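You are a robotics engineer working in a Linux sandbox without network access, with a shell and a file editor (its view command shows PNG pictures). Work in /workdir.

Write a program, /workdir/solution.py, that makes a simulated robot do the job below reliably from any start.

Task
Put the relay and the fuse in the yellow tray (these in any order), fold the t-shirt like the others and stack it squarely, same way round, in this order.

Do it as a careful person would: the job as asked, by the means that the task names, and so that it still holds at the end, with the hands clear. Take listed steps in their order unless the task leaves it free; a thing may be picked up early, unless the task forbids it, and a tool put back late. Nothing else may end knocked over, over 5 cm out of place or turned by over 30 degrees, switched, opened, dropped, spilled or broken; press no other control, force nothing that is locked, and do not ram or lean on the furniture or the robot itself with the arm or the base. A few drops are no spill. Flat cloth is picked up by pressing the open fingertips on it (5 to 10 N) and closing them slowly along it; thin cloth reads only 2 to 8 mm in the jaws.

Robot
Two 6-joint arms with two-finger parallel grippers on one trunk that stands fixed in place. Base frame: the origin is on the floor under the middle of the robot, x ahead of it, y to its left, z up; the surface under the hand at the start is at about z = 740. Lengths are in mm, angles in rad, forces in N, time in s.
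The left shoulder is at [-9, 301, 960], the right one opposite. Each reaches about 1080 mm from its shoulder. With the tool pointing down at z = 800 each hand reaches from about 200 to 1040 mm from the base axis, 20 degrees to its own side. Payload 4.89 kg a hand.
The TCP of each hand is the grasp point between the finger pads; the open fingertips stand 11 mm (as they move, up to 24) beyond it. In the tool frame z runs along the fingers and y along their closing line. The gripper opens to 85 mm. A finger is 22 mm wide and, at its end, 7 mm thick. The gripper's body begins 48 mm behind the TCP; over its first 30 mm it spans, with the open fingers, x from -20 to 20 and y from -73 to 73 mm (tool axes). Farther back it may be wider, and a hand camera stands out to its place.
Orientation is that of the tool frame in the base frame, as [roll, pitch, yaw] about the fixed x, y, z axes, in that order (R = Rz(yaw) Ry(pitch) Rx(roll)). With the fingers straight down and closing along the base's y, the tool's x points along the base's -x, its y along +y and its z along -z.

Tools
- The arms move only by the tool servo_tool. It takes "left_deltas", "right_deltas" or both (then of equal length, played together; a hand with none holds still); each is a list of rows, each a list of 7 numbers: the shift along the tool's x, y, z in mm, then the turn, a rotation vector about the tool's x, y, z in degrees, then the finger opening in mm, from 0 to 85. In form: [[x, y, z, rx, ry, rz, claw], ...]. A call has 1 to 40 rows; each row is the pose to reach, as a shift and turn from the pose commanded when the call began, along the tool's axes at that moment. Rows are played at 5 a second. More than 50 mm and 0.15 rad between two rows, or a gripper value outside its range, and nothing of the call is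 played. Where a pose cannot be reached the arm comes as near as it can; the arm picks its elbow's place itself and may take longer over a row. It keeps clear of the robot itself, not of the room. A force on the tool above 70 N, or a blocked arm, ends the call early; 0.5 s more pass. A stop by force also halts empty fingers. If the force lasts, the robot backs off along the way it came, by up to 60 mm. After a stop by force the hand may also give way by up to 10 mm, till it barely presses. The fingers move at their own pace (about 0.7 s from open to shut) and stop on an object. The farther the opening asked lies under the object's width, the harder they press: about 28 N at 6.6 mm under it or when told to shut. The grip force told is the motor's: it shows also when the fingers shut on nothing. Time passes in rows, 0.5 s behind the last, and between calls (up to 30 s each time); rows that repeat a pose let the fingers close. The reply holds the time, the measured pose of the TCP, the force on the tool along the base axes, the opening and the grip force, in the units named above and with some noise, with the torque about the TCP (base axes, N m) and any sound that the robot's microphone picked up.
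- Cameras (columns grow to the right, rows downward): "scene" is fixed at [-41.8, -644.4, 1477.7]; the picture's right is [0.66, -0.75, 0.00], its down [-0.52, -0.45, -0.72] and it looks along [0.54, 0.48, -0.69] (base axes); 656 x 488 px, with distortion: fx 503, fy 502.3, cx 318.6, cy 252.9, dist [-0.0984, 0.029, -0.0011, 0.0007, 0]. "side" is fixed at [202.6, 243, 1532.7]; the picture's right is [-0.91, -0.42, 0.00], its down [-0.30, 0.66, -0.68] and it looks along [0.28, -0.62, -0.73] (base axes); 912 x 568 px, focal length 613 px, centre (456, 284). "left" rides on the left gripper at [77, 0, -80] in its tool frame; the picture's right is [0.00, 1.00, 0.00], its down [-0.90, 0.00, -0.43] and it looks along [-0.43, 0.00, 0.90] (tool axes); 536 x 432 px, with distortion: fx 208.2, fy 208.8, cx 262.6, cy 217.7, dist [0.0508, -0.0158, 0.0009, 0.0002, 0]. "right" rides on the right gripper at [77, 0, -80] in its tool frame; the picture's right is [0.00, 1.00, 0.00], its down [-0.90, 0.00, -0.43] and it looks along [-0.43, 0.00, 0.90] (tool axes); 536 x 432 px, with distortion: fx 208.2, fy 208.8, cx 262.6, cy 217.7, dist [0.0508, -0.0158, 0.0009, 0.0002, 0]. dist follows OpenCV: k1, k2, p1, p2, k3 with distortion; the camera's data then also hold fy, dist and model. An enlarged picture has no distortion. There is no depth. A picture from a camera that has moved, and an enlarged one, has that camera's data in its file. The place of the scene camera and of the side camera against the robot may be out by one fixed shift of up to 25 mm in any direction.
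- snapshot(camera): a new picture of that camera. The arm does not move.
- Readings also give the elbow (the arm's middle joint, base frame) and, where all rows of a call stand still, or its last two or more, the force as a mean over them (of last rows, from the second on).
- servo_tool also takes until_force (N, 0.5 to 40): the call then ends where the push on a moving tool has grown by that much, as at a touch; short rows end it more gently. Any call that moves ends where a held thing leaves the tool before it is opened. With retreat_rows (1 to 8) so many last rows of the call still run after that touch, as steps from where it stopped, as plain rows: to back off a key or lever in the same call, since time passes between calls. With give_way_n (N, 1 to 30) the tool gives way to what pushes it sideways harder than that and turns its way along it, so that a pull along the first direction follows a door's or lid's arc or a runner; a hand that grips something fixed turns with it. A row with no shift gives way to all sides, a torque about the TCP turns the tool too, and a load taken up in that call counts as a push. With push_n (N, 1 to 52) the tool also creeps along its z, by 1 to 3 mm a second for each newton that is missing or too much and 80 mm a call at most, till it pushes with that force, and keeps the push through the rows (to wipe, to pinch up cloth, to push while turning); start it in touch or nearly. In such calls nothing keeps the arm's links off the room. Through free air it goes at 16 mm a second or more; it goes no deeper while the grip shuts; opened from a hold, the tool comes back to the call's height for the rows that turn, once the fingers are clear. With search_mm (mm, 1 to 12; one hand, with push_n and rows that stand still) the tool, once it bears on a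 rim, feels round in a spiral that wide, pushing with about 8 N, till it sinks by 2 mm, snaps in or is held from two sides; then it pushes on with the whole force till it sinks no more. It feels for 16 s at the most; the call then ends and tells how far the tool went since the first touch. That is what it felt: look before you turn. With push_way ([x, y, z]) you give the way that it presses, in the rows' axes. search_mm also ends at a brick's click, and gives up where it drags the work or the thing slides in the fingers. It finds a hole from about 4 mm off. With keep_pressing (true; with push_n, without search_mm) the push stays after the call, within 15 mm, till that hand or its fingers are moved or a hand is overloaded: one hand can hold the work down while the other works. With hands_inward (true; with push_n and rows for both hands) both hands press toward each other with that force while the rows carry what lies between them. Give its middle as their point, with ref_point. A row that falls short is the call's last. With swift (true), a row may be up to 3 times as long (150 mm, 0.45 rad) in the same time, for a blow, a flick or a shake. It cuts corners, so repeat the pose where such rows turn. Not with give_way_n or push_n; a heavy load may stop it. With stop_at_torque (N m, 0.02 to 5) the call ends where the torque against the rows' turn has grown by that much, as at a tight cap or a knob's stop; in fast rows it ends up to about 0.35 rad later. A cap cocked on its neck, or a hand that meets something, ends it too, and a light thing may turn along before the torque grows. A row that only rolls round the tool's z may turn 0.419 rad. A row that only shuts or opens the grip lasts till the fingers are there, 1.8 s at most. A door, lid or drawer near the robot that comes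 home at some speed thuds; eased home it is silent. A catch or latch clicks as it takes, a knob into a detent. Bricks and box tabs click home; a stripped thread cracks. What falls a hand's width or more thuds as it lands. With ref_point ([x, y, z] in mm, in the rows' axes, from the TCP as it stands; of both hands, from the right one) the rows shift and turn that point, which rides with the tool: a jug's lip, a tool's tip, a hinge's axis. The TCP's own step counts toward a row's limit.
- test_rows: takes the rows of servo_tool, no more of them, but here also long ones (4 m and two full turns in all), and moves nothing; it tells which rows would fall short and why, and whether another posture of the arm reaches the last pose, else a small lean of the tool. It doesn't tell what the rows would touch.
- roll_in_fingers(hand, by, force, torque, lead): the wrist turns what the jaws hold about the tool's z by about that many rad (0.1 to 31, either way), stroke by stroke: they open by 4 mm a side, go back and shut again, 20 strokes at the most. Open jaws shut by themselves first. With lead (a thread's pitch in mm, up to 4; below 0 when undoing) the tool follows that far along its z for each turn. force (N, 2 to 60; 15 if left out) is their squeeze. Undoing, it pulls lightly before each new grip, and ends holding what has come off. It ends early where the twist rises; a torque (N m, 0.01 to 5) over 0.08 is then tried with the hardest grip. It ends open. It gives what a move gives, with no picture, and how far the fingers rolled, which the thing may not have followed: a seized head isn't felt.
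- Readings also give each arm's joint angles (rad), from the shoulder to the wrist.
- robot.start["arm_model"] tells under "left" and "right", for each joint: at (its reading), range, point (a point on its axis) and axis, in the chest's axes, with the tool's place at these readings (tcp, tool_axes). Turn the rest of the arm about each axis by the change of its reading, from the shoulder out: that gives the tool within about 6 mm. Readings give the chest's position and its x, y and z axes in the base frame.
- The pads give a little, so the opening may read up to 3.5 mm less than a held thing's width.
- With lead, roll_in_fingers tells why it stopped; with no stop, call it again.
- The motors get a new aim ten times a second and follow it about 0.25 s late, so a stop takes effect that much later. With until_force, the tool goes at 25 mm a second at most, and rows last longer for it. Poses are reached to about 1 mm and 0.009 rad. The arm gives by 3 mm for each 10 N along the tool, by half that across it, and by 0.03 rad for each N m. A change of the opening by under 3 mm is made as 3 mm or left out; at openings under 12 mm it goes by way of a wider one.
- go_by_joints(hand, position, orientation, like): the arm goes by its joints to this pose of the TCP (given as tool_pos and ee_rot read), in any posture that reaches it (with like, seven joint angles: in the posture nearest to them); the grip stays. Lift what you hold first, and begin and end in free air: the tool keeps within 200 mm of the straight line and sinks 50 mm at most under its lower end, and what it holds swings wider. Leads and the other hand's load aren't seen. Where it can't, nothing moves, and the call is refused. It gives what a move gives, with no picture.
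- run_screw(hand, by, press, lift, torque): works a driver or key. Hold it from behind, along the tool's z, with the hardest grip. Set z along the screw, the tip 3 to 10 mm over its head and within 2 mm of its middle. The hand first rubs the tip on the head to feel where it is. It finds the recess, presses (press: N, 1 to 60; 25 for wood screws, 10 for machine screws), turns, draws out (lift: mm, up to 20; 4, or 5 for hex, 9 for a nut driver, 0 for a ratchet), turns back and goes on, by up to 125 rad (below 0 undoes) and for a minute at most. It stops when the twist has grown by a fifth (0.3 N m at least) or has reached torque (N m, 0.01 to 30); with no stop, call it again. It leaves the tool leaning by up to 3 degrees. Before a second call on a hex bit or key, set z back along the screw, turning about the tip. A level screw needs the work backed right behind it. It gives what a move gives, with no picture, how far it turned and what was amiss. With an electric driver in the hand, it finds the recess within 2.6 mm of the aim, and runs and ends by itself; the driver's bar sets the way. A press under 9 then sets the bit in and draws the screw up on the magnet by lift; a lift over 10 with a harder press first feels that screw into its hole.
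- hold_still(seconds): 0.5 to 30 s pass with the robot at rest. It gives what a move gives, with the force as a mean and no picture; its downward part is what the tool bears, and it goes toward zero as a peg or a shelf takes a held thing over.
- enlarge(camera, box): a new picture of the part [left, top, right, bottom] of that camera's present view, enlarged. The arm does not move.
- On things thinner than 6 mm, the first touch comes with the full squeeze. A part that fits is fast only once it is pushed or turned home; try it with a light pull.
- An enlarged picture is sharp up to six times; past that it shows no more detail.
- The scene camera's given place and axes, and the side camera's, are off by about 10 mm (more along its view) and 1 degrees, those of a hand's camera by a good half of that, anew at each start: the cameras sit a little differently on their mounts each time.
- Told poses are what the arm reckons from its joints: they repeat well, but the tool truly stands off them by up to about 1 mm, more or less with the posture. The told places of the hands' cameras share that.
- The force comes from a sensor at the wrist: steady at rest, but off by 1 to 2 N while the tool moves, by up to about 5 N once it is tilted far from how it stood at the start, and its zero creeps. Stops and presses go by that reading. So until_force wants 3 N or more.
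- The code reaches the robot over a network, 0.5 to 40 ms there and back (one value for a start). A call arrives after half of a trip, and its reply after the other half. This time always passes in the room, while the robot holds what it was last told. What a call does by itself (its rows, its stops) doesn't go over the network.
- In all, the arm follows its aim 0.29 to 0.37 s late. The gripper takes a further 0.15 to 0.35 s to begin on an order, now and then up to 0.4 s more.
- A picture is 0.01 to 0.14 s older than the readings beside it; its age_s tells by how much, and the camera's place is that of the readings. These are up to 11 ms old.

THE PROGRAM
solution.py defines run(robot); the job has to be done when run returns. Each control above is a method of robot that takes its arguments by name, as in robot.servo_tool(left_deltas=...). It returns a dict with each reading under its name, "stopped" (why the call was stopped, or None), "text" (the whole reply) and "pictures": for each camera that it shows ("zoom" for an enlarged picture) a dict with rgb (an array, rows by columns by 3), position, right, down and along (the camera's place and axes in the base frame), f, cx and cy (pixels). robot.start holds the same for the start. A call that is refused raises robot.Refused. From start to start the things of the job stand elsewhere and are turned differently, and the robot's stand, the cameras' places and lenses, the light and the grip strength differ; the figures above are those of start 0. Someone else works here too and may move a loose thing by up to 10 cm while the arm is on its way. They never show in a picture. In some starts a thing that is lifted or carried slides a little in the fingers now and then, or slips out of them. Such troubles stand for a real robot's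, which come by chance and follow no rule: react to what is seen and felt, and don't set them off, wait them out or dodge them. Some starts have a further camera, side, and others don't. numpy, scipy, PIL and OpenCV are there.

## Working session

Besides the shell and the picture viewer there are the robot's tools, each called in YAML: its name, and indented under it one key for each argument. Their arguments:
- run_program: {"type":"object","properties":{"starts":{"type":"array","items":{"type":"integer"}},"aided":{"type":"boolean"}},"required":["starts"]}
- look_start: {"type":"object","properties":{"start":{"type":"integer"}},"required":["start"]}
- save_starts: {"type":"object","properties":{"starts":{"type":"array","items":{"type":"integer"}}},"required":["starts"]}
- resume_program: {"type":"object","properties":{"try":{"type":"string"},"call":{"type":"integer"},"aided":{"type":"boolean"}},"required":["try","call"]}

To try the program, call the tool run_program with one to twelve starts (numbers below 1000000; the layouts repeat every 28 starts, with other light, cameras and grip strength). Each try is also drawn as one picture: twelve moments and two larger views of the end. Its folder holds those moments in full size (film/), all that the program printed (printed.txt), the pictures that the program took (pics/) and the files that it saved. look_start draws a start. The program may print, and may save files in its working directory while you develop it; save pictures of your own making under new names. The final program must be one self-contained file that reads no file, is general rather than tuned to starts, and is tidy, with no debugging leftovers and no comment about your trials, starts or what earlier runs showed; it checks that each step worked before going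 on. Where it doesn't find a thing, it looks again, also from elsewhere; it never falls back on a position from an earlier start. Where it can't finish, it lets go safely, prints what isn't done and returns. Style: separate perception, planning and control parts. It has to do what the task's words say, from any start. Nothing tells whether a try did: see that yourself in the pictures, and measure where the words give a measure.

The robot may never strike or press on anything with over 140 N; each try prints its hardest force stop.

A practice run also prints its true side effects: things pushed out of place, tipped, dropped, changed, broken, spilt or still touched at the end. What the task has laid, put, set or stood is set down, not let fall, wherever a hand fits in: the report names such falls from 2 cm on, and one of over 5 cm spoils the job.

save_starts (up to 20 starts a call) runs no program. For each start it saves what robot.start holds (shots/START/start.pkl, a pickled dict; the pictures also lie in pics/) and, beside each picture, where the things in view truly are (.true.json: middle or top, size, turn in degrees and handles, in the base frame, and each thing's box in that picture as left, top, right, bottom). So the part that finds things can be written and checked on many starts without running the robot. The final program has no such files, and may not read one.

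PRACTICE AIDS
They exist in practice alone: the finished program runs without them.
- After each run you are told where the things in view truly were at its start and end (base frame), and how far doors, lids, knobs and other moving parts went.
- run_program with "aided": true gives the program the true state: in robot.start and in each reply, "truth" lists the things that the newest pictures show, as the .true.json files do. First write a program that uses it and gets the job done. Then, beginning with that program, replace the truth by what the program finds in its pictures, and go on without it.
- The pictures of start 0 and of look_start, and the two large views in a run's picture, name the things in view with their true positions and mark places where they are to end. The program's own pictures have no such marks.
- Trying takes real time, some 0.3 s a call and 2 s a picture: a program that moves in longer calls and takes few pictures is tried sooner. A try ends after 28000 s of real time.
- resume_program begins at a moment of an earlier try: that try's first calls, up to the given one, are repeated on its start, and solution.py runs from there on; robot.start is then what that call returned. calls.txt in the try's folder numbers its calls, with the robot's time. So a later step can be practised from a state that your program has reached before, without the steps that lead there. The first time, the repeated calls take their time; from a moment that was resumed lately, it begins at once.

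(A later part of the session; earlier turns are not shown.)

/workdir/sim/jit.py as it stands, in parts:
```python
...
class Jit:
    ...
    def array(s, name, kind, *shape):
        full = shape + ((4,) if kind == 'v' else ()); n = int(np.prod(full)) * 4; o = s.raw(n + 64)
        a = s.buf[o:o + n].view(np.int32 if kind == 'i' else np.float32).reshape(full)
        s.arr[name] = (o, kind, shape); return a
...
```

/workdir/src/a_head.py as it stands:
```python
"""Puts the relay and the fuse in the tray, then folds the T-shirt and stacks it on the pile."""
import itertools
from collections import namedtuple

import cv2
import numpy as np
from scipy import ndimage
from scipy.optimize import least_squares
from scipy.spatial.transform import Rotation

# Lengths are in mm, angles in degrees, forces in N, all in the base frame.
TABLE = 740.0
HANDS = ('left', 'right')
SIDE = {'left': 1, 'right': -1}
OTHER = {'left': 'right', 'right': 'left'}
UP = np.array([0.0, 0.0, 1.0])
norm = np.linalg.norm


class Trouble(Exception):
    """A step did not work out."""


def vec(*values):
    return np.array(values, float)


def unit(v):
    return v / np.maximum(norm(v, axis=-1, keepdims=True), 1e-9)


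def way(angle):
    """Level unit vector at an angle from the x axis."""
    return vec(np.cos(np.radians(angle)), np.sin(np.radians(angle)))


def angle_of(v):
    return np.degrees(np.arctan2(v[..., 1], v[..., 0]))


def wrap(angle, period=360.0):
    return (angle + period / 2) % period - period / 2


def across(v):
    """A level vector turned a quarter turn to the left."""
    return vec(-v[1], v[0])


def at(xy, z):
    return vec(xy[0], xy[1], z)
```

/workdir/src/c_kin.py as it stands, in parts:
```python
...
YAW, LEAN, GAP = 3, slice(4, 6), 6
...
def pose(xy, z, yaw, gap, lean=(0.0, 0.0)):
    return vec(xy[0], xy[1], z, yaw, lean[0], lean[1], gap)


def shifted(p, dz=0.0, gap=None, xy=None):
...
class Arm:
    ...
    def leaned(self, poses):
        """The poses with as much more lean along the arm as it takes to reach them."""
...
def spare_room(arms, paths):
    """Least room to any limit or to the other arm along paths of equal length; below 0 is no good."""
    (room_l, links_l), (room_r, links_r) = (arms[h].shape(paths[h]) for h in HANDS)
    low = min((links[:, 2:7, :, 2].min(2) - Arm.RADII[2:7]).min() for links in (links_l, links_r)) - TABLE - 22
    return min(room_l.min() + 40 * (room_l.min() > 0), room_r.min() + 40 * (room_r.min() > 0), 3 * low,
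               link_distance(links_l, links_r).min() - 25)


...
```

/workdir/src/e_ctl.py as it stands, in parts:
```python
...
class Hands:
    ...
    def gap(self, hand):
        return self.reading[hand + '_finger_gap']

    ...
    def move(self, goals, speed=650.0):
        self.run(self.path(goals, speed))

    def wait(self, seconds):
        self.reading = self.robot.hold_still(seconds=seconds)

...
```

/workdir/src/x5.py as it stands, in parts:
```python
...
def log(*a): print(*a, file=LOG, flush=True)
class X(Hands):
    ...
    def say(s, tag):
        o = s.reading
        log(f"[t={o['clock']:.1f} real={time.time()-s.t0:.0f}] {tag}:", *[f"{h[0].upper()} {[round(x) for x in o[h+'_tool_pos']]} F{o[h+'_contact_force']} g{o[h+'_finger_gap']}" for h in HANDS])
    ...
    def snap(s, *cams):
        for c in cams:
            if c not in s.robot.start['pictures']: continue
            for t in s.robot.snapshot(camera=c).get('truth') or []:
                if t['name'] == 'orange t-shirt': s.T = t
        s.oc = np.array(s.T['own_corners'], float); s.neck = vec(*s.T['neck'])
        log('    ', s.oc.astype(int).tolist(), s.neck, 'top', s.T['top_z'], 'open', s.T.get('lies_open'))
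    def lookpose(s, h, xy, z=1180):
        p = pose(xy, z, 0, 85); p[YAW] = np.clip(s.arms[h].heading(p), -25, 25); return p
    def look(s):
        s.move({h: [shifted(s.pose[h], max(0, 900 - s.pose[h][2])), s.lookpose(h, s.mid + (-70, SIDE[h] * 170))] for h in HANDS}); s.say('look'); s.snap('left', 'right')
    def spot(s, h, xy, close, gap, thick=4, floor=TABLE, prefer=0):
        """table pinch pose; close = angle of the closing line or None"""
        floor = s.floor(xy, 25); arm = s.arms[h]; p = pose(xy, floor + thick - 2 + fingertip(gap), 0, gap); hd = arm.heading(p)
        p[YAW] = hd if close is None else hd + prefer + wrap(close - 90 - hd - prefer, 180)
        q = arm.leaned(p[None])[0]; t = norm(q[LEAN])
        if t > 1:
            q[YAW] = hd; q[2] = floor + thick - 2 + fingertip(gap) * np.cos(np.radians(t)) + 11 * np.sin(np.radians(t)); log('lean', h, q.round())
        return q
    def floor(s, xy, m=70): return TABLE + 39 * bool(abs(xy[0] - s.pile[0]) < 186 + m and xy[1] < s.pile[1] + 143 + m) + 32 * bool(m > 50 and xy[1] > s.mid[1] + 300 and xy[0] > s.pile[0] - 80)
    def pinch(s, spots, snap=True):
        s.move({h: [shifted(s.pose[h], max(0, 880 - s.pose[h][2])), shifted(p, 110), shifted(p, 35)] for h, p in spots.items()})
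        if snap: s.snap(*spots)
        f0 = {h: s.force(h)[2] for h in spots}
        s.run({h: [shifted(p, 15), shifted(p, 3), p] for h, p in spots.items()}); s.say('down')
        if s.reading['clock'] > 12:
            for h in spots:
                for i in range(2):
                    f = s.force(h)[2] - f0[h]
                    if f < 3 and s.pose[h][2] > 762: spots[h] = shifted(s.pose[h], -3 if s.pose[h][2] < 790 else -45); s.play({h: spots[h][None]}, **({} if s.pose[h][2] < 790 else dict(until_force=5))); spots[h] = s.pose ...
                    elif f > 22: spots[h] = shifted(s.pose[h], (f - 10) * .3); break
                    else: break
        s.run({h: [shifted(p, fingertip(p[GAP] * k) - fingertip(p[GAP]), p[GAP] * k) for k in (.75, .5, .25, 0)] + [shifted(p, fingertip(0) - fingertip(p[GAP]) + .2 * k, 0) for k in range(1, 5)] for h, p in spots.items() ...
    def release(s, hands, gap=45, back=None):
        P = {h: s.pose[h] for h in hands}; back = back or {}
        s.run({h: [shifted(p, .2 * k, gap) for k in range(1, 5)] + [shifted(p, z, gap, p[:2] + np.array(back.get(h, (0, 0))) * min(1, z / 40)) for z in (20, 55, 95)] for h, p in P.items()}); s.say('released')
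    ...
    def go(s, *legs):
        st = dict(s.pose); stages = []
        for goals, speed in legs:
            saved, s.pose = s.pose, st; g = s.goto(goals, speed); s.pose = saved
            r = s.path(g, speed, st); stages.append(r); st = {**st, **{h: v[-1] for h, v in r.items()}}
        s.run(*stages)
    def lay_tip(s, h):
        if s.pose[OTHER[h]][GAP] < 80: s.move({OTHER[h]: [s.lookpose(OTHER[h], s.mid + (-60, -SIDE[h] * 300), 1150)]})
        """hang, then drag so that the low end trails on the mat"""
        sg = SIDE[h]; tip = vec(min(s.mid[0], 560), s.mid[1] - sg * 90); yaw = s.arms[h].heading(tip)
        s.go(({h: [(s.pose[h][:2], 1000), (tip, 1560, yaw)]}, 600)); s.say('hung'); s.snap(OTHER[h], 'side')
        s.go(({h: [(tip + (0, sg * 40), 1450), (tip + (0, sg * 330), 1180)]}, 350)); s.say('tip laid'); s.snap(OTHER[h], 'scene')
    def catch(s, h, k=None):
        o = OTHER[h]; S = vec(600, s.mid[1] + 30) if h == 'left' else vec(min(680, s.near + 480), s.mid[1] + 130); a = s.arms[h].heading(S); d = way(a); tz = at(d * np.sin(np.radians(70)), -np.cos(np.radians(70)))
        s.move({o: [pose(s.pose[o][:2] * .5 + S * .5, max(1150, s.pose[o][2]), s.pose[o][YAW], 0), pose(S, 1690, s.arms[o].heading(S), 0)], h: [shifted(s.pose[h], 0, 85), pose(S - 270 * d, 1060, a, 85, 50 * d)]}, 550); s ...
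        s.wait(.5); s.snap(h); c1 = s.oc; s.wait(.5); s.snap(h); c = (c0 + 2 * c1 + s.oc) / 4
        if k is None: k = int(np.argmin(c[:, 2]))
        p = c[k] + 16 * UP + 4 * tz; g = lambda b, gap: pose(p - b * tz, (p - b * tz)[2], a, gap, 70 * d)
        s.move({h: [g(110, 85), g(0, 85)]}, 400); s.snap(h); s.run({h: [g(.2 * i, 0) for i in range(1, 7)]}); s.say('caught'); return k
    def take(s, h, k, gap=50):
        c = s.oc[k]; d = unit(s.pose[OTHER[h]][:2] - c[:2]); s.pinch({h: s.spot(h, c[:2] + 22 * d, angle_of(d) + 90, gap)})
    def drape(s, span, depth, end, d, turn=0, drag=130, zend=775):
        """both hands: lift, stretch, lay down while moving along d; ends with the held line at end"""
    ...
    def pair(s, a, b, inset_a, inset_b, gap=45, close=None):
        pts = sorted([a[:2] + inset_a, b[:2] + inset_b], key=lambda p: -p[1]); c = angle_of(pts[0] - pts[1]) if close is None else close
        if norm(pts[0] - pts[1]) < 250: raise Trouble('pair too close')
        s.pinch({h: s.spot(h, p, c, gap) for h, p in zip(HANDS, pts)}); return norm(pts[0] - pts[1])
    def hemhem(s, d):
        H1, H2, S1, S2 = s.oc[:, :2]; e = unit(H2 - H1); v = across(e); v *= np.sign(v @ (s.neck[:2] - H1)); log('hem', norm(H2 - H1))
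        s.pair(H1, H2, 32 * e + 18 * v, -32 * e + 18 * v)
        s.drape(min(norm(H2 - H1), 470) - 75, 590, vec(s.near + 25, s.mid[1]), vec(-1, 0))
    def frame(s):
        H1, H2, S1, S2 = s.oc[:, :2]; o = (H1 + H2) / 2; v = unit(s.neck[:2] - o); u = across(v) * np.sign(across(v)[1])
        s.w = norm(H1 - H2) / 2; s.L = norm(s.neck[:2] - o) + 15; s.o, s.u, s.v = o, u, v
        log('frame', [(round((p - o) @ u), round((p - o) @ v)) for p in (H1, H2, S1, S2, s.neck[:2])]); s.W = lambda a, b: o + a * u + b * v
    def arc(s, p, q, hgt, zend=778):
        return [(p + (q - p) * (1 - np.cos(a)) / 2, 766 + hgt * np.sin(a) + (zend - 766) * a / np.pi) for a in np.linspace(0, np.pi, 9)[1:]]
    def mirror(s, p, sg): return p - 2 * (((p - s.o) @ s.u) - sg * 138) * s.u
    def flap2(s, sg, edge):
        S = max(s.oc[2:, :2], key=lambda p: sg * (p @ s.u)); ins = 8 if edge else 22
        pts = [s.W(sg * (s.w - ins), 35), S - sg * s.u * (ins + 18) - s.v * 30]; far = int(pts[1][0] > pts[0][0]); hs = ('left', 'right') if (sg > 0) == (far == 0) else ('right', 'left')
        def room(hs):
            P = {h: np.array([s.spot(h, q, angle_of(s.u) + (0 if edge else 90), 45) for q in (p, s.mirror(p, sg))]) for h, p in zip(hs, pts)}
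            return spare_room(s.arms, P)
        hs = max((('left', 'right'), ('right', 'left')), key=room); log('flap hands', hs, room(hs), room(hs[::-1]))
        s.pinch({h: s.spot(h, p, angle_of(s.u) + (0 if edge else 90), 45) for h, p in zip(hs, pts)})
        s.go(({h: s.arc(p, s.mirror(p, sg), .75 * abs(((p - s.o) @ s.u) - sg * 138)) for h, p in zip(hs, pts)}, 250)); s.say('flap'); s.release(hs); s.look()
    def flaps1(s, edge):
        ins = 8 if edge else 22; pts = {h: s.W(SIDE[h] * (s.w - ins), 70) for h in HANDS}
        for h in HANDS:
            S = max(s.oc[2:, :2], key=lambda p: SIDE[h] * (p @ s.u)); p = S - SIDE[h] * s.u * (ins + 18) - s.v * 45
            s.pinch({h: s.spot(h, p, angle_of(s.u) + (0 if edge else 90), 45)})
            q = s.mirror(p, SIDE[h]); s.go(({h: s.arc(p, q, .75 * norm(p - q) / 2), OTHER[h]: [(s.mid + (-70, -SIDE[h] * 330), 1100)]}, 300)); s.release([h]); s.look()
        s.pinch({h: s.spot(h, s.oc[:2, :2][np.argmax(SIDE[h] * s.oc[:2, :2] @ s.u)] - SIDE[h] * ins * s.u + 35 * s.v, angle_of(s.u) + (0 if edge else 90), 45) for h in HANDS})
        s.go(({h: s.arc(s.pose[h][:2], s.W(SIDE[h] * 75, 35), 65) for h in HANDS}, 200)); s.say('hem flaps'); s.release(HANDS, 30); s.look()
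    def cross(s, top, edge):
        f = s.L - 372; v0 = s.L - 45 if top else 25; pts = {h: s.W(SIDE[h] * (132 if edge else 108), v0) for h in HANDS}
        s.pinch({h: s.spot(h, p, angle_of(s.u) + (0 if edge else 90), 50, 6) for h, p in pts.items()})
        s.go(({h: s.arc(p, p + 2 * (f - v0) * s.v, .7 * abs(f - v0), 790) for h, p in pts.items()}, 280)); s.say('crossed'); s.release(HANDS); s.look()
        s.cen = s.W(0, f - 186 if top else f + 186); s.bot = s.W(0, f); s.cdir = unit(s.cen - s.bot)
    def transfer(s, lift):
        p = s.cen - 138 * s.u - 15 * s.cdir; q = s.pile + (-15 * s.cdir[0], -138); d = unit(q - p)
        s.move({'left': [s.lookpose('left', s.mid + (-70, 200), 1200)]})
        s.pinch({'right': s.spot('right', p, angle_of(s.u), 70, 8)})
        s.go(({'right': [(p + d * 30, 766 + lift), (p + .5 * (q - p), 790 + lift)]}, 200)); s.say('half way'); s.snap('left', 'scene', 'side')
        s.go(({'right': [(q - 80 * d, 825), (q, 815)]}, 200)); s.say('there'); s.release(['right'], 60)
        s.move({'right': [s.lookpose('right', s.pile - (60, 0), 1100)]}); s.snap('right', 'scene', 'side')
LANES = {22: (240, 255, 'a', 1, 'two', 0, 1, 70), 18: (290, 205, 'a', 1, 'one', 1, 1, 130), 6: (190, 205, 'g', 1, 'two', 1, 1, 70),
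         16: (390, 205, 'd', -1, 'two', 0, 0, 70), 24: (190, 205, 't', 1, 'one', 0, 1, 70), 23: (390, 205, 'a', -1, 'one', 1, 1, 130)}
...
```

```bash
cd /workdir; cat /tmp/s/22/log.txt | cut -c1-200; cp /tmp/s/22/film0.jpg view/f22.jpg; cp /tmp/s/18/film0.jpg view/f18.jpg
```

```text
     [[422, -88, 741], [672, -169, 745], [694, -129, 741], [591, -275, 741]] [808. -82. 762.] top 816.1545944213867 open None
     [[422, -88, 741], [672, -169, 745], [694, -129, 741], [591, -275, 741]] [808. -82. 762.] top 816.2582550048828 open None
[t=4.4 real=1] down: L [520, 165, 1150] F[0.7, -0.7, -0.1] g85.0 R [591, -261, 761] F[-0.0, -0.3, 4.5] g60.0
[t=6.6 real=2] pinched: L [520, 165, 1150] F[-0.0, -0.3, 0.2] g85.0 R [591, -261, 767] F[-0.2, -0.3, 2.5] g8.0
[t=9.7 real=3] hung: L [381, 23, 1060] F[-0.2, -0.1, -0.6] g85.0 R [600, -135, 1690] F[0.1, -0.3, -1.7] g8.0
     [[462, 0, 998], [672, -194, 1172], [637, -264, 979], [621, -131, 1697]] [ 595. -257. 1349.] top 1696.9638671875 open None
     [[628, -13, 979], [617, -242, 1180], [555, -234, 980], [619, -132, 1698]] [ 518. -184. 1347.] top 1697.5206909179688 open None
     [[609, 8, 983], [613, -234, 1177], [546, -226, 980], [619, -132, 1697]] [ 514. -187. 1348.] top 1697.4752197265625 open None
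     [[602, 11, 982], [611, -232, 1176], [539, -233, 981], [620, -132, 1697]] [ 512. -192. 1350.] top 1697.457275390625 open None
[t=15.4 real=5] caught: L [575, -241, 995] F[0.1, 0.3, 0.3] g4.0 R [600, -135, 1690] F[0.0, -0.4, -1.6] g8.0
[t=18.2 real=6] stretched: L [879, 150, 1294] F[0.1, -0.4, -0.5] g4.0 R [880, -480, 1294] F[-0.1, 0.2, -0.7] g8.0
     [[900, 90, 878], [895, -21, 1213], [862, 160, 1318], [876, -484, 1280]] [ 766. -172. 1211.] top 1319.97509765625 open None
[t=21.3 real=7] draped: L [330, 150, 775] F[0.5, 0.1, 0.3] g4.0 R [330, -480, 814] F[0.7, -0.1, -0.1] g8.0
[t=23.2 real=8] released: L [305, 150, 869] F[0.2, 0.1, 0.3] g45.0 R [305, -480, 908] F[-0.4, 0.2, -0.8] g45.0
[t=25.0 real=9] look: L [510, 5, 1179] F[-0.1, 0.0, -0.1] g85.0 R [510, -335, 1179] F[0.3, -0.1, 0.0] g85.0
     [[743, 65, 809], [393, -26, 744], [345, 193, 741], [379, -441, 795]] [ 271. -170.  741.] top 841.2701187133789 open None
frame [(-56, -172), (56, 172), (266, 95), (-287, 407), (0, 352)]
hem 361.6365578865057
     [[751, 60, 800], [393, -26, 744], [345, 193, 741], [379, -441, 795]] [ 271. -170.  741.] top 834.0989074707031 open None
[t=28.5 real=10] down: L [717, 40, 764] F[-0.1, 0.0, 4.7] g45.0 R [428, -35, 764] F[-0.1, 0.7, 4.4] g45.0
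[t=30.6 real=11] pinched: L [717, 40, 767] F[-0.7, 0.4, 2.1] g8.0 R [428, -35, 767] F[0.4, -0.1, 1.2] g16.0
[t=33.5 real=12] stretched: L [880, -22, 1394] F[-0.0, -0.6, -0.4] g8.0 R [880, -308, 1394] F[-0.3, 0.3, -1.1] g16.0
     [[882, -18, 1408], [863, -312, 1374], [821, -317, 1153], [832, -350, 941]] [ 814. -420. 1243.] top 1424.434814453125 open None
[t=37.1 real=13] draped: L [265, -22, 775] F[-0.0, 0.0, 0.0] g8.0 R [265, -308, 775] F[1.3, -0.1, 0.4] g16.0
[t=39.0 real=14] released: L [240, -22, 869] F[0.0, -0.4, 0.0] g45.0 R [240, -308, 869] F[0.0, -0.3, -0.2] g45.0
[t=41.7 real=15] look: L [510, 5, 1180] F[0.0, -0.2, 0.3] g85.0 R [510, -335, 1180] F[-0.0, -0.5, -0.2] g85.0
     [[250, -13, 776], [258, -344, 778], [473, -305, 745], [563, -334, 747]] [ 385. -435.  757.] top 814.0950775146484 open None
frame [(72, -149), (-72, 149), (137, 212), (204, 279), (0, 288)]
not flat
```

View /workdir/view/f22.jpg

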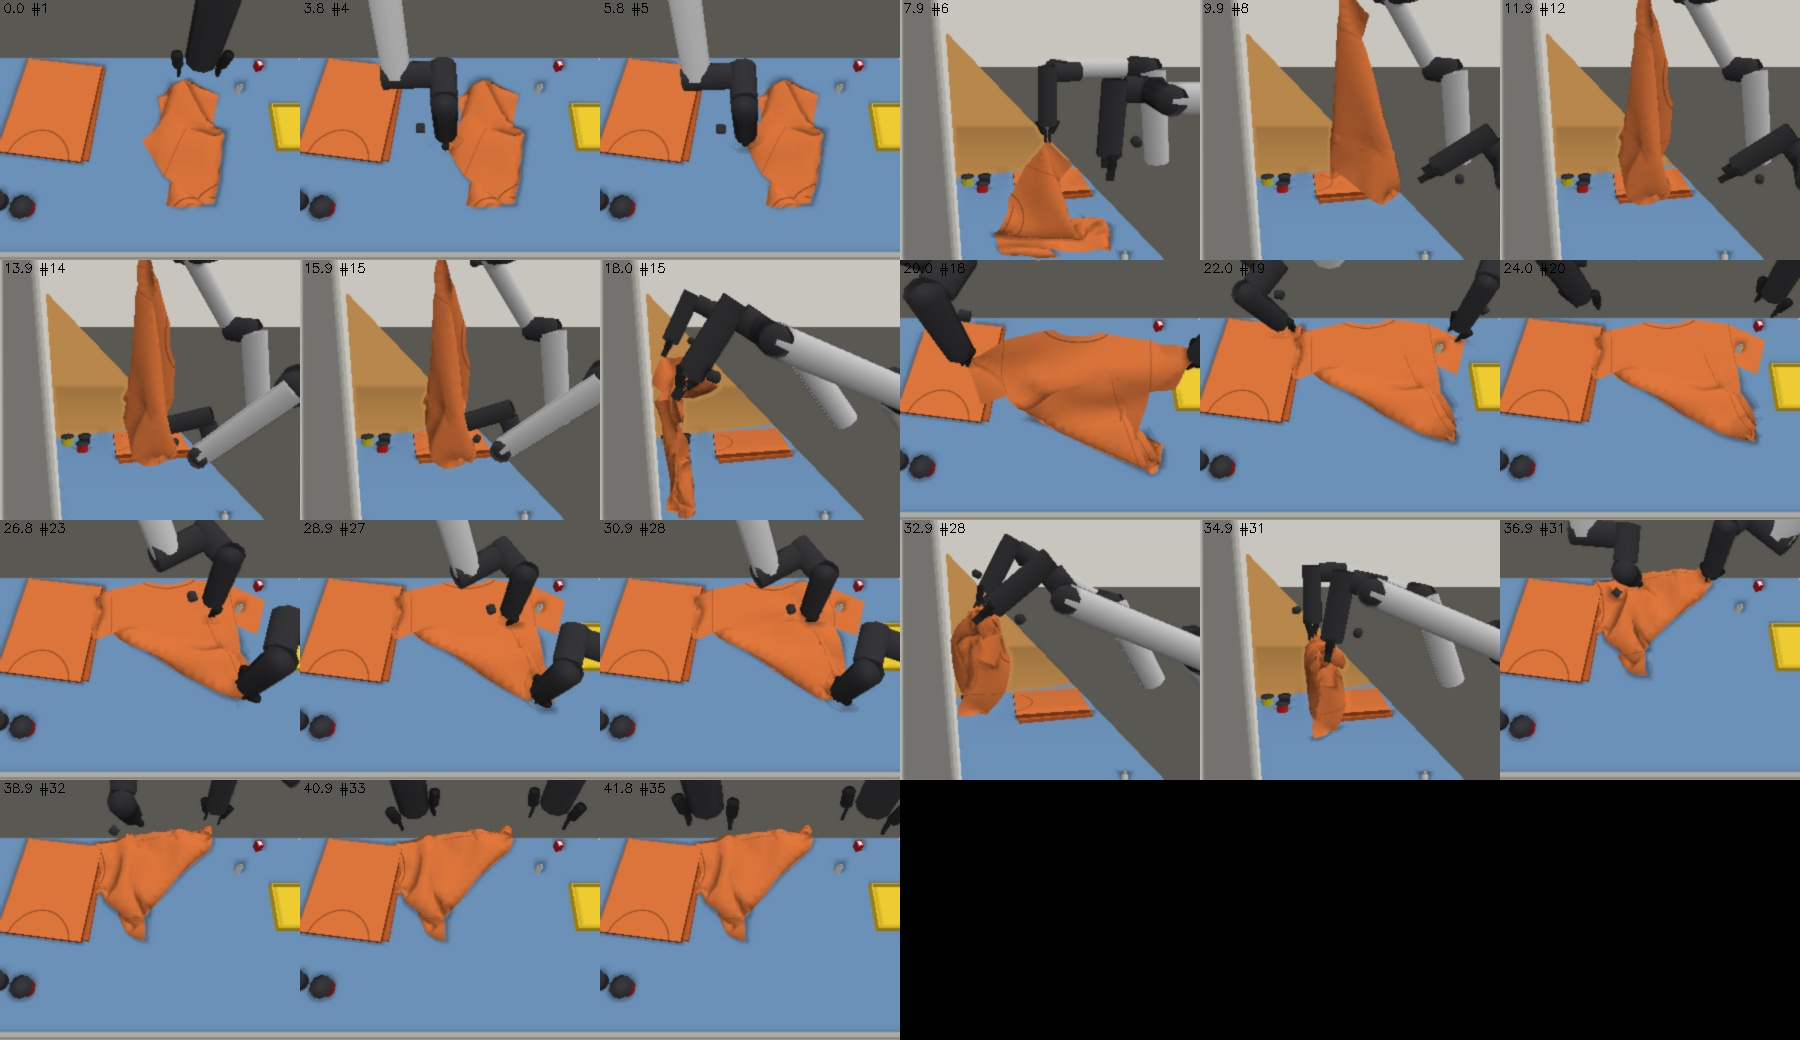

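```bash
cd /workdir; cat >> src/x5.py <<'E'
def flat(robot):
    s = X(robot); key = {(635, 249): 22, (626, 283): 18, (530, 181): 6, (715, 296): 16, (652, 241): 24, (506, 242): 23}[tuple(round(x) for x in robot.start['left_tool_pos'][:2])]
    s.near, y0, route, d, flaps, edge, top, lift = LANES[key]; s.mid = vec(s.near + 340, y0 - 420); s.pile = vec(s.near + 250, y0 - 850)
    if s.near < 200: s.near = 215
    WORLD.c.flat((s.near + 660, s.mid[1]) if d > 0 else (s.near + 20, s.mid[1]), 180 if d > 0 else 0, False); s.wait(.5); s.look(); s.frame()
    try:
        if flaps == 'two': s.flap2(1, edge); s.flap2(-1, edge)
        else: s.flaps1(edge)
        s.cross(top, edge); s.transfer(lift)
    except Trouble as e:
        import traceback; log('TROUBLE', e, traceback.format_exc()[-900:], s.reading['text'][-300:]); s.say('end'); s.snap('left', 'right', 'scene')
E
sed -i "s/pose(S, 1690, s.arms\[o\].heading(S), 0)/pose(S, 1690 if o == 'right' else 1640, s.arms[o].heading(S), 0)/; s/vec(min(680, s.near + 480), s.mid\[1\] + 130)/vec(640, s.mid[1] + 170)/" src/x5.py
cat src/a_head.py src/c_kin.py src/e_ctl.py src/x5.py > solution.py; cd sim; python3 run.py ../solution.py 22,18,6,16,24,23 aided=1 heap=4 film=2 init=flat; for s in 22 18 6 16 24 23; do echo == $s; grep -v '^     ' /tmp/s/$s/log.txt | grep -E 'WHY|TROUB|line|flap hands|lean'| cut -c1-300; done; cp /tmp/s/22/film0.jpg ../view/f22.jpg
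```

```text
22: {ok: False, edges: [44.0, 107.0, 869.0, -604.0], top: 50, fill: 0.0, front: True, neck: [-20.0, 981.0], tray: [False, False], t: 7, awake: 7, clear: 87} real 3 [(0.1, cloth on tray), (3.1, cloth on tray), (6.1, cloth on tray), (6.4, PRESS left 108), (6.4, PRESS left 91), (6.4, PRESS left 77)] 
18: {ok: False, edges: [-174.0, -166.0, -127.0, -127.0], top: 2, fill: 0.65, front: True, neck: [0.0, 0.0], tray: [False, False], t: 3, awake: 3, clear: 212} real 22 [] 
6: {ok: False, edges: [20.0, -37.0, 25.0, -104.0], top: 91, fill: 0.53, front: True, neck: [16.0, -29.0], tray: [False, False], t: 3, awake: 3, clear: 213} real 10 [] 
16: {ok: False, edges: [-175.0, -176.0, -129.0, -127.0], top: 1, fill: 0.64, front: True, neck: [0.0, 1.0], tray: [False, False], t: 3, awake: 3, clear: 212} real 21 [] 
24: {ok: False, edges: [-166.0, -175.0, -128.0, -128.0], top: 1, fill: 0.56, front: False, neck: [0.0, 2.0], tray: [False, False], t: 3, awake: 3, clear: 213} real 21 [] 
23: {ok: False, edges: [194.0, 38.0, 465.0, -482.0], top: -11, fill: 0.21, front: False, neck: [359.0, 467.0], tray: [False, False], t: 27, awake: 17, clear: 202} real 9 [(11.2, LOW left part 6 752)] 
== 22
lean left [305. 227. 764. -13. -14.   3.  45.]
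lean left [305. 227. 764. -13. -14.   3.  45.]
flap hands ('right', 'left') 57.82797170971406 -112.99999999999997
TROUBLE a move was cut short: force ~~~~^^^^^^^^^
  File "/tmp/prog3044.py", line 398, in flap2
  File "/tmp/prog3044.py", line 332, in pinch
  File "/tmp/prog3044.py", line 277, in run
== 18
lean left [ 597. -658.  801.  -57.   33.  -50.   45.]
WHY [('left', np.float64(-137.0), [597.0, -658.0, 836.0, -57.0, 33.0, -50.0, 45.0], np.float64(52.0)), ('right', np.float64(113.0), [560.0, -385.0, 1180.0, -11.0, 0.0, 0.0, 85.0], np.float64(481.0))] -15.0 [[581.0, -397.0, 1025.0, -43.0, 19.0, -29.0, 62.0], [560.0, -385.0, 1180.0, -11.0, 0.0, 0.0, 8
TROUBLE the arms have no room for a move Traceback (most recent call last):
  File "/tmp/prog3044.py", line 463, in flat
  File "/tmp/prog3044.py", line 404, in flaps1
  File "/tmp/prog3044.py", line 321, in pinch
  File "/tmp/prog3044.py", line 280, in move
  File "/tmp/prog3044.py", line 263, in path
== 6
lean left [ 382. -502.  804.  -63.    9.  -18.   45.]
lean left [ 375. -500.  804.  -63.    8.  -16.   45.]
lean right [ 356. -559.  803.  -49.   -5.    6.   45.]
lean right [ 373. -563.  802.  -47.   -3.    3.   45.]
lean right [ 382. -502.  802.  -38.   -5.    4.   45.]
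lean right [ 375. -500.  803.  -39.   -6.    5.   45.]
lean left [ 356. -559.  804.  -66.   14.  -31.   45.]
lean left [ 373. -563.  804.  -65.   16.  -34.   45.]
lean left [ 382. -502.  804.  -63.    9.  -18.   45.]
lean left [ 375. -500.  804.  -63.    8.  -16.   45.]
lean right [ 356. -559.  803.  -49.   -5.    6.   45.]
lean right [ 373. -563.  802.  -47.   -3.    3.   45.]
lean right [ 382. -502.  802.  -38.   -5.    4.   45.]
lean right [ 375. -500.  803.  -39.   -6.    5.   45.]
lean left [ 356. -559.  804.  -66.   14.  -31.   45.]
lean left [ 373. -563.  804.  -65.   16.  -34.   45.]
flap hands ('left', 'right') -51.03567643785468 -77.83410864389535
lean left [ 382. -502.  804.  -63.    9.  -18.   45.]
lean right [ 356. -559.  803.  -49.   -5.    6.   45.]
WHY [('left', np.float64(8.0), [382.0, -502.0, 914.0, -63.0, 10.0, -20.0, 45.0], np.float64(135.0)), ('right', np.float64(53.0), [356.0, -559.0, 838.0, -49.0, -5.0, 6.0, 45.0], np.float64(138.0))] -13.0 [[382.0, -502.0, 860.0, -63.0, 9.0, -18.0, 45.0], [356.0, -559.0, 859.0, -49.0, -5.0, 6.0, 45.0]]
TROUBLE the arms have no room for a move flaps == 'two': s.flap2(1, edge); s.flap2(-1, edge)
  File "/tmp/prog3044.py", line 398, in flap2
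  File "/tmp/prog3044.py", line 321, in pinch
  File "/tmp/prog3044.py", line 280, in move
  File "/tmp/prog3044.py", line 263, in path
== 16
lean left [ 624. -610.  801.  -55.   33.  -47.   45.]
lean left [ 624. -610.  801.  -55.   33.  -47.   45.]
lean left [ 625. -681.  801.  -57.   33.  -50.   45.]
lean left [ 625. -681.  801.  -57.   33.  -50.   45.]
lean left [ 624. -610.  801.  -55.   33.  -47.   45.]
lean left [ 624. -610.  801.  -55.   33.  -47.   45.]
lean left [ 625. -681.  801.  -57.   33.  -50.   45.]
lean left [ 625. -681.  801.  -57.   33.  -50.   45.]
flap hands ('left', 'right') -111.26142854902253 -173.75765794374558
lean left [ 624. -610.  801.  -55.   33.  -47.   45.]
WHY [('left', np.float64(-107.0), [624.0, -610.0, 836.0, -55.0, 35.0, -49.0, 45.0], np.float64(52.0)), ('right', np.float64(130.0), [660.0, -385.0, 1180.0, -10.0, 0.0, 0.0, 85.0], np.float64(137.0))] -2.0 [[624.0, -610.0, 911.0, -55.0, 37.0, -52.0, 45.0], [625.0, -681.0, 911.0, 0.0, 0.0, 0.0, 45.0]]
TROUBLE the arms have no room for a move flaps == 'two': s.flap2(1, edge); s.flap2(-1, edge)
  File "/tmp/prog3044.py", line 398, in flap2
  File "/tmp/prog3044.py", line 321, in pinch
  File "/tmp/prog3044.py", line 280, in move
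  File "/tmp/prog3044.py", line 263, in path
== 24
lean left [ 524. -678.  801.  -61.   28.  -51.   45.]
WHY [('left', np.float64(-124.0), [524.0, -678.0, 836.0, -61.0, 29.0, -52.0, 45.0], np.float64(52.0)), ('right', np.float64(89.0), [460.0, -385.0, 1180.0, -14.0, 0.0, 0.0, 85.0], np.float64(481.0))] -35.0 [[497.0, -412.0, 1024.0, -46.0, 17.0, -29.0, 62.0], [460.0, -385.0, 1180.0, -14.0, 0.0, 0.0, 85
TROUBLE the arms have no room for a move Traceback (most recent call last):
  File "/tmp/prog3044.py", line 463, in flat
  File "/tmp/prog3044.py", line 404, in flaps1
  File "/tmp/prog3044.py", line 321, in pinch
  File "/tmp/prog3044.py", line 280, in move
  File "/tmp/prog3044.py", line 263, in path
== 23
WHY [('left', np.float64(10.0), [660.0, -45.0, 1180.0, -25.0, 0.0, 0.0, 85.0], np.float64(98.0)), ('right', np.float64(94.0), [444.0, -248.0, 797.0, -0.0, 0.0, 0.0, 45.0], np.float64(98.0))] -35.0 [[446.0, -195.0, 872.0, -0.0, 0.0, 0.0, 45.0], [444.0, -248.0, 872.0, -0.0, 0.0, 0.0, 45.0]]
TROUBLE the arms have no room for a move {h: s.spot(h, s.oc[:2, :2][np.argmax(SIDE[h] * s.oc[:2, :2] @ s.u)] - SIDE[h] * ins * s.u + 35 * s.v, angle_of(s.u) + (0 if edge else 90), 45) for h in HANDS})
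  File "/tmp/prog3044.py", line 321, in pinch
  File "/tmp/prog3044.py", line 280, in move
  File "/tmp/prog3044.py", line 263, in path
```

```bash
cd /workdir; python3 - <<'E'
s=open('src/x5.py').read()
s=s.replace("180 if d > 0 else 0, False); s.wait(.5)","180 if d > 0 else 0, False); WORLD.c.set(WORLD.c.x + [0, 0, 46]); s.wait(1)")
s=s.replace("(s.near + 660, s.mid[1]) if d > 0","(s.near + 630, s.mid[1]) if d > 0")
s=s.replace("s.arc(s.pose[h][:2], s.W(SIDE[h] * 75, 35), 65)","s.arc(s.pose[h][:2], s.W(SIDE[h] * 82, 35), 65)")
s=s.replace("log('lean', h, q.round())","pass")
open('src/x5.py','w').write(s)
E
cat src/a_head.py src/c_kin.py src/e_ctl.py src/x5.py > solution.py; cd sim; python3 run.py ../solution.py 22,18,6,16,24,23 aided=1 heap=4 film=2 init=flat; for s in 22 18 6 16 24 23; do echo == $s; grep -v '^     ' /tmp/s/$s/log.txt | grep -E 'WHY|TROUB|in (fl|cr|tr)|flap hands|lean'| sed 's/np.float64//g' | cut -c1-400; done; cp /tmp/s/18/film0.jpg ../view/f22.jpg
```

```text
22: {ok: False, edges: [183.0, 77.0, 612.0, -217.0], top: 8, fill: 0.31, front: False, neck: [-234.0, 404.0], tray: [False, False], t: 9, awake: 4, clear: 185} real 3 [] 
18: {ok: False, edges: [224.0, 17.0, 431.0, -395.0], top: -6, fill: 0.43, front: False, neck: [-178.0, 449.0], tray: [False, False], t: 27, awake: 18, clear: 181} real 9 [] 
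6: {ok: False, edges: [222.0, 16.0, 628.0, -217.0], top: 6, fill: 0.35, front: False, neck: [-179.0, 422.0], tray: [False, False], t: 8, awake: 4, clear: 176} real 3 [] 
16: {ok: False, edges: [171.0, 72.0, 420.0, -243.0], top: -4, fill: 0.45, front: False, neck: [330.0, 465.0], tray: [False, False], t: 16, awake: 11, clear: 34} real 6 [] 
24: {ok: False, edges: [364.0, -385.0, 444.0, -327.0], top: 95, fill: 0.29, front: True, neck: [468.0, 377.0], tray: [False, False], t: 49, awake: 28, clear: 31} real 14 [(48.4, cloth on wall), (48.4, WALL left part 5), (48.4, WALL left part 8), (48.4, WALL right part 4), (48.4, WALL right part 5), (48.4, WALL right part 7)] 
23: {ok: False, edges: [192.0, 38.0, 464.0, -481.0], top: -10, fill: 0.23, front: False, neck: [358.0, 466.0], tray: [False, False], t: 28, awake: 16, clear: 202} real 8 [(11.8, LOW left part 6 751)] 
== 22
flap hands ('right', 'left') -1.1658787129117343 -15.507644509250781
WHY [('left', (33.0), [411.0, -98.0, 899.0, -90.0, 0.0, 0.0, 0.0], (68.0)), ('right', (11.0), [834.0, 43.0, 767.0, 90.0, 0.0, 0.0, 0.0], (68.0))] -43.0 [[411.0, -157.0, 871.0, -90.0, 0.0, 0.0, 0.0], [835.0, -77.0, 812.0, 90.0, 0.0, 0.0, 0.0]]
TROUBLE the arms have no room for a move Traceback (most recent call last):
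  File "/tmp/prog3090.py", line 462, in flat
  File "/tmp/prog3090.py", line 399, in flap2
== 18
WHY [('left', (13.0), [886.0, -190.0, 875.0, -29.0, 33.0, -18.0, 45.0], (61.0)), ('right', (63.0), [886.0, -286.0, 872.0, 0.0, 0.0, 0.0, 45.0], (98.0))] 12.0 [[886.0, -190.0, 875.0, -29.0, 33.0, -18.0, 45.0], [886.0, -286.0, 872.0, 0.0, 0.0, 0.0, 45.0]]
TROUBLE the arms have no room for a move {h: s.spot(h, s.oc[:2, :2][np.argmax(SIDE[h] * s.oc[:2, :2] @ s.u)] - SIDE[h] * ins * s.u + 35 * s.v, angle_of(s.u) + (0 if edge else 90), 45) for h in HANDS})
== 6
flap hands ('right', 'left') 14.904446727420861 -5.531265808632995
WHY [('left', (23.0), [386.0, -132.0, 911.0, 0.0, 0.0, 0.0, 0.0], (68.0)), ('right', (52.0), [809.0, 7.0, 767.0, 0.0, 0.0, 0.0, 0.0], (68.0))] -33.0 [[386.0, -185.0, 893.0, 0.0, 0.0, 0.0, 0.0], [810.0, -122.0, 825.0, 0.0, 0.0, 0.0, 0.0]]
TROUBLE the arms have no room for a move Traceback (most recent call last):
  File "/tmp/prog3090.py", line 462, in flat
  File "/tmp/prog3090.py", line 399, in flap2
== 16
flap hands ('left', 'right') 7.065787094728904 -105.01788984625284
flap hands ('left', 'right') -4.645870274282288 -189.30024711103113
WHY [('left', (8.0), [453.0, -406.0, 887.0, -56.0, 3.0, -5.0, 47.0], (99.0)), ('right', (81.0), [871.0, -528.0, 872.0, -90.0, 0.0, 0.0, 45.0], (98.0))] -32.0 [[444.0, -422.0, 873.0, -57.0, 4.0, -7.0, 45.0], [871.0, -528.0, 872.0, -90.0, 0.0, 0.0, 45.0]]
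TROUBLE the arms have no room for a move lap2(1, edge); s.flap2(-1, edge)
  File "/tmp/prog3090.py", line 398, in flap2
== 24
TROUBLE a move was cut short: force Traceback (most recent call last):
  File "/tmp/prog3090.py", line 464, in flat
  File "/tmp/prog3090.py", line 411, in cross
== 23
WHY [('left', (10.0), [660.0, -45.0, 1180.0, -25.0, 0.0, 0.0, 85.0], (98.0)), ('right', (98.0), [445.0, -241.0, 797.0, 0.0, 0.0, 0.0, 45.0], (98.0))] -40.0 [[443.0, -193.0, 872.0, 0.0, 0.0, 0.0, 45.0], [445.0, -241.0, 872.0, 0.0, 0.0, 0.0, 45.0]]
TROUBLE the arms have no room for a move {h: s.spot(h, s.oc[:2, :2][np.argmax(SIDE[h] * s.oc[:2, :2] @ s.u)] - SIDE[h] * ins * s.u + 35 * s.v, angle_of(s.u) + (0 if edge else 90), 45) for h in HANDS})
```

```bash
cd /workdir; python3 - <<'E'
s=open('src/x5.py').read()
i=s.index("    def flap2(s"); 
new='''    def park(s, h): return s.lookpose(h, vec(min(s.mid[0] - 70, 560), s.mid[1] + SIDE[h] * 380), 1200)
    def carry(s, moves, close, gap, thick, zend=778, speed=260):
        arcs = [s.arc(p, q, k * norm(p - q) / 2, zend) for p, q, k in moves]
        def poses(h, i):
            p = s.spot(h, moves[i][0], close, gap, thick); return s.arms[h].leaned(np.array([p] + [pose(a[0], a[1], p[YAW], 20) for a in arcs[i]]))
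        def room(job): return spare_room(s.arms, {h: poses(h, job[h]) if h in job else np.array([s.park(h)] * 9) for h in HANDS})
        jobs = [max(({'left': 0, 'right': 1}, {'left': 1, 'right': 0}), key=room)] if len(moves) == 2 else []
        if not jobs or room(jobs[0]) < 0: jobs = [max(({h: i} for h in HANDS), key=lambda j: room(j) - 3 * sum(norm(poses(h, i)[0, LEAN]) for h in j)) for i in range(len(moves))]
        for job in jobs:
            log('job', job, room(job))
            s.pinch({h: s.spot(h, moves[i][0], close, gap, thick) for h, i in job.items()}, park=True)
            s.go(({h: arcs[i] for h, i in job.items()}, speed)); s.say('carried'); s.snap('scene'); s.release(list(job), 36)
            if len(jobs) > 1: s.snap(*job)
        s.look()
    def flap(s, sg, edge, two):
        S = max(s.oc[2:, :2], key=lambda p: sg * (p @ s.u)); ins = 8 if edge else 22; close = angle_of(s.u) + (0 if edge else 90)
        pts = [S - sg * s.u * (ins + 18) - s.v * 35, s.W(sg * (s.w - ins), 35)]; m = [(p, s.mirror(p, sg), .75) for p in pts]
        for part in ([m] if two else [m[:1], m[1:]]): s.carry(part, close, 45, 4)
    def cross(s, top, edge):
        f = s.L - 372; v0 = s.L - 45 if top else 25; pts = [s.W(g * (132 if edge else 112), v0) for g in (1, -1)]
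        if abs(s.v[0]) < .7: pts = [s.W(0, v0 + 15 * top)]; edge = 0
        s.carry([(p, p + 2 * (f - (p - s.o) @ s.v) * s.v, .7) for p in pts], angle_of(s.u) + (0 if edge else 90) + 90 * (len(pts) == 1), 50, 6, 790, 280)
        s.cen = s.W(0, f - 186 if top else f + 186); s.bot = s.W(0, f); s.cdir = unit(s.cen - s.bot)
    def transfer(s, lift):
        if abs(s.v[0]) < .7:
            p = s.bot + 12 * s.cdir; t = wrap(-angle_of(s.cdir)); s.pinch({'right': s.spot('right', p, angle_of(s.v), 70, 8, prefer=-t / 2)}, park=True); yaw = s.pose['right'][YAW]; q = s.pile
            s.go(({'right': [(p + 60 * s.cdir, 900), (s.cen + 100 * s.cdir, 1200), (q + (170, 0), 1200, yaw + t)]}, 300)); s.say('hangs'); s.snap('left', 'scene', 'side')
            s.go(({'right': [(q + (150, 0), 1130), (q + (-120, 0), 870), (q + (-172, 0), 820)]}, 220)); s.say('there'); s.release(['right'], 60)
        else:
            p = s.cen - 138 * s.u - 15 * s.cdir; q = s.pile + (-15 * s.cdir[0], -138); d = unit(q - p)
            s.pinch({'right': s.spot('right', p, angle_of(s.u), 70, 8)}, park=True)
            s.go(({'right': [(p + d * 30, 766 + lift), (p + .5 * (q - p), 790 + lift)]}, 200)); s.say('half way'); s.snap('left', 'scene', 'side')
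            s.go(({'right': [(q - 80 * d, 825), (q, 815)]}, 200)); s.say('there'); s.release(['right'], 60)
        s.move({'right': [s.lookpose('right', s.pile - (60, 0), 1100)]}); s.snap('right', 'scene', 'side')
    def sidepair(s, H, B):
        e = unit(B - H); n = across(e) * np.sign(across(e) @ (s.neck[:2] - H)); sp = s.pair(H, B, 30 * e + 18 * n, -28 * e + 28 * n); s.drape(min(sp, 450) - 12, 600, vec(s.near + 20, s.mid[1]), vec(-1, 0))
    def sleeves(s):
        A, B = s.oc[2:, :2]; e = unit(B - A); n = across(e) * np.sign(across(e) @ (s.oc[:2, :2].mean(0) - A)); sp = s.pair(A, B, 70 * e - 12 * n, -70 * e - 12 * n); s.drape(min(sp, 590) - 25, 540, vec(s.near + 80, s.mid[1]), vec(-1, 0))
    def isflat(s):
        s.frame(); return s.w > 200 and s.L > 540 and norm(s.oc[2] - s.oc[3]) > 570 and abs(unit(s.oc[0] - s.oc[1])[:2] @ s.v) < .2
    def fold(s):
        route, two, edge, top, lift = s.lane
        s.flap(1, edge, two); s.flap(-1, edge, two); s.cross(top, edge); s.transfer(lift)
LANES = {22: (240, 255, 'ss', 0, 0, 1, 70), 18: (290, 205, 'ss-table', 0, 1, 1, 130), 6: (190, 205, 'diag-ss', 1, 1, 0, 70),
         16: (390, 205, 'diag-side', 1, 0, 1, 70), 24: (190, 205, 'top', 0, 1, 0, 70), 23: (390, 205, 'ss-side', 1, 1, 0, 130)}
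def setup(robot):
    s = X(robot); s.T = [t for t in robot.start['truth'] if t['name'] == 'orange t-shirt'][0]; s.snap()
    key = {(635, 249): 22, (626, 283): 18, (530, 181): 6, (715, 296): 16, (652, 241): 24, (506, 242): 23}[tuple(round(x) for x in robot.start['left_tool_pos'][:2])]
    s.near, y0, *s.lane = LANES[key]; s.mid = vec(s.near + 340, y0 - 420); s.pile = vec(s.near + 250, y0 - 850); s.near = max(s.near, 215); return s
def guarded(s, f):
    try: f()
    except Trouble as e:
        import traceback; log('TROUBLE', e, traceback.format_exc()[-900:], s.reading['text'][-300:]); s.say('end'); s.snap('left', 'right', 'scene')
def run(robot):
    s = setup(robot); c = vec(*s.T['centre']); route = s.lane[0]
    def job():
        s.move({'left': [s.lookpose('left', s.mid + (-60, 330), 1150)]})
        if route == 'top':
            p = pose(c[:2] + .45 * (vec(*s.T.get('corners', [c] * 3)[2]) - c)[:2], max(765, s.T['top_z'] - 23 - 40 * ('corners' not in s.T)), 0, 60); s.pinch({'right': p}); k = s.catch('left')
            s.move({'left': [pose((570, s.mid[1] + 150), 1330, s.pose['left'][YAW], 0)], 'right': [pose((570, s.mid[1] - 130), 1400, s.pose['right'][YAW], 0)]}); s.run({'right': [shifted(s.pose['right'], .2 * i, 85) for i in range(1, 5)]})
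            s.move({'right': [pose((450, s.mid[1] - 280), 1300, s.pose['right'][YAW], 85)]}); j = s.catch('right'); log('corners', k, j)
        else:
            u = unit((c - s.oc[3])[:2]); s.pinch({'right': s.spot('right', s.oc[3][:2] + 14 * u, angle_of(u) + 90, 60)})
            j, k = 3, 2 if route[:2] == 'ss' else 0
            if route == 'ss-table': s.lay_tip('right'); s.take('left', k)
            else:
                s.catch('left', k)
                if s.gap('left') < 1: s.lay_tip('right'); s.take('left', k)
        if min(s.gap(h) for h in HANDS) < 1: log('missed'); return
        if {j, k} == {2, 3}: s.drape(630, 490, vec(s.near + 90, s.mid[1]), vec(-1, 0))
        else:
            s.drape(670, 450, vec(s.near + 90, s.mid[1]), vec(-1, 0))
            if route == 'diag-side': s.sidepair(s.oc[min(j, k), :2], s.oc[5 - max(j, k), :2])
            else: s.sleeves()
        if route == 'ss-side': s.frame(); s.sidepair(*max(((s.oc[i, :2], s.oc[i + 2, :2]) for i in (0, 1)), key=lambda p: norm(p[0] - p[1])))
        for attempt in range(2):
            if s.isflat(): break
            if 'side' in route: s.sidepair(*max(((s.oc[i, :2], s.oc[i + 2, :2]) for i in (0, 1)), key=lambda p: norm(p[0] - p[1]) + .2 * p[0][0]))
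            elif s.w > 160: s.hemhem(-1)
            else: s.sleeves()
        s.frame()
        if s.w > 180 and s.L > 480: s.fold()
    guarded(s, job)
def flat(robot):
    s = setup(robot)
    if 'side' in s.lane[0]: WORLD.c.flat((s.near + 330, s.mid[1] + 290), -90, False)
    else: WORLD.c.flat((s.near + 630, s.mid[1]) if s.lane[3] else (s.near + 20, s.mid[1]), 180 * s.lane[3], False)
    WORLD.c.set(WORLD.c.x + [0, 0, 46]); s.wait(1); s.look(); s.frame(); guarded(s, s.fold)
'''
s=s[:i]+new
s=s.replace("""    def pinch(s, spots, snap=True):
        s.move({h: [shifted(s.pose[h], max(0, 880 - s.pose[h][2])), shifted(p, 110), shifted(p, 35)] for h, p in spots.items()})""","""    def pinch(s, spots, snap=True, park=False):
        g = {h: [shifted(s.pose[h], max(0, 880 - s.pose[h][2])), shifted(p, 110), shifted(p, 35)] for h, p in spots.items()}
        s.move({**{h: [s.park(h)] for h in HANDS if park}, **g})""")
s=s.replace("u = across(v) * np.sign(across(v)[1])","u = across(v) * np.sign(across(v) @ (-.5, .8))")
open('src/x6.py','w').write(s)
E
cat src/a_head.py src/c_kin.py src/e_ctl.py src/x6.py > solution.py; cd sim; python3 run.py ../solution.py 22,18,6,16,24,23 aided=1 heap=4 film=2 init=flat Lg=22; for s in 22 18 6 16 24 23; do echo == $s; grep -v '^     ' /tmp/s/$s/log.txt | grep -E 'WHY|TROUB|in (fl|cr|tr)|^job'| sed 's/np.float64//g' | cut -c1-400; done; cp /tmp/s/22/film0.jpg ../view/f22.jpg
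```

```text
22: {ok: False, edges: [262.0, -315.0, 509.0, -447.0], top: 69, fill: 0.18, front: True, neck: [411.0, 488.0], tray: [False, False], t: 63, awake: 36, clear: 128} real 18 [(62.0, WALL left part 5), (62.0, WALL left part 8), (62.0, WALL right part 5), (62.0, WALL right part 7), (62.0, WALL right part 8), (62.0, cloth on wall)] 
18: {ok: False, edges: [154.0, -198.0, 202.0, -53.0], top: 96, fill: 0.66, front: False, neck: [260.0, 306.0], tray: [False, False], t: 92, awake: 66, clear: 142} real 30 [(59.5, cloth on wall), (59.8, WALL right part 7), (59.8, WALL right part 8), (60.0, WALL right part 5), (60.5, TENSION 20), (60.5, TENSION 21)] 
6: {ok: False, edges: [48.0, -130.0, 61.0, -6.0], top: 89, fill: 0.69, front: False, neck: [156.0, 64.0], tray: [False, False], t: 64, awake: 44, clear: 97} real 25 [] 
16: {ok: False, edges: [3.0, -99.0, 701.0, -645.0], top: 65, fill: 0.0, front: True, neck: [36.0, 844.0], tray: [False, False], t: 42, awake: 34, clear: 39} real 17 [(11.7, DROP 14), (39.3, cloth on tray)] 
24: {ok: False, edges: [35.0, -37.0, 72.0, 6.0], top: 57, fill: 0.87, front: False, neck: [160.0, -24.0], tray: [False, False], t: 77, awake: 55, clear: 113} real 28 [] 
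23: {ok: False, edges: [-12.0, -21.0, 44.0, -97.0], top: 101, fill: 0.79, front: False, neck: [145.0, 37.0], tray: [False, False], t: 59, awake: 47, clear: 122} real 23 [] 
== 22
job {'left': 0} 76.29185197307065
job {'right': 0} 51.59259977569229
job {'right': 0} 73.0149566785168
job {'right': 0} 124.06920415224909
job {'left': 0, 'right': 1} 49.322931270814934
TROUBLE a move was cut short: force wo); s.cross(top, edge); s.transfer(lift)
  File "/tmp/prog3143.py", line 413, in cross
== 18
job {'left': 0} 95.2537781758793
job {'left': 0} 47.87732559572953
job {'right': 0} 133.95073672668667
job {'right': 0} 113.20606859473867
job {'right': 0} 50.64366038486867
job {'right': 1} 49.030652497142114
== 6
job {'left': 0, 'right': 1} 49.448212276850086
job {'right': 0} 124.06920415224909
job {'right': 1} 70.77808628030544
job {'left': 0, 'right': 1} 49.63789914285604
== 16
job {'left': 1, 'right': 0} 74.30342798069924
job {'left': 1, 'right': 0} 47.83045360218034
job {'right': 0} 12.585860113604923
WHY [('left', (10.0), [660.0, -45.0, 1180.0, -25.0, 0.0, 0.0, 85.0], (481.0)), ('right', (9.0), [719.0, 198.0, 900.0, -90.0, 3.0, 2.0, 36.0], (186.0))] -3.0 [[571.0, 141.0, 1198.0, -15.0, 0.0, 0.0, 85.0], [713.0, 131.0, 932.0, -81.0, 3.0, 2.0, 42.0]]
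TROUBLE the arms have no room for a move (s.u) + (0 if edge else 90) + 90 * (len(pts) == 1), 50, 6, 790, 280)
== 24
job {'right': 0} 107.95364980545307
job {'right': 0} 71.16996049689175
job {'right': 0} 124.06920415224909
job {'right': 0} 70.70911798857372
job {'left': 0, 'right': 1} 49.7324022786989
== 23
job {'left': 1, 'right': 0} 72.49643186298115
job {'left': 1, 'right': 0} 48.982027637990996
job {'right': 0} 113.79741899983907
```

```bash
cd /workdir; cp /tmp/s/23/film0.jpg view/f22.jpg
```

```text
(no output)
```

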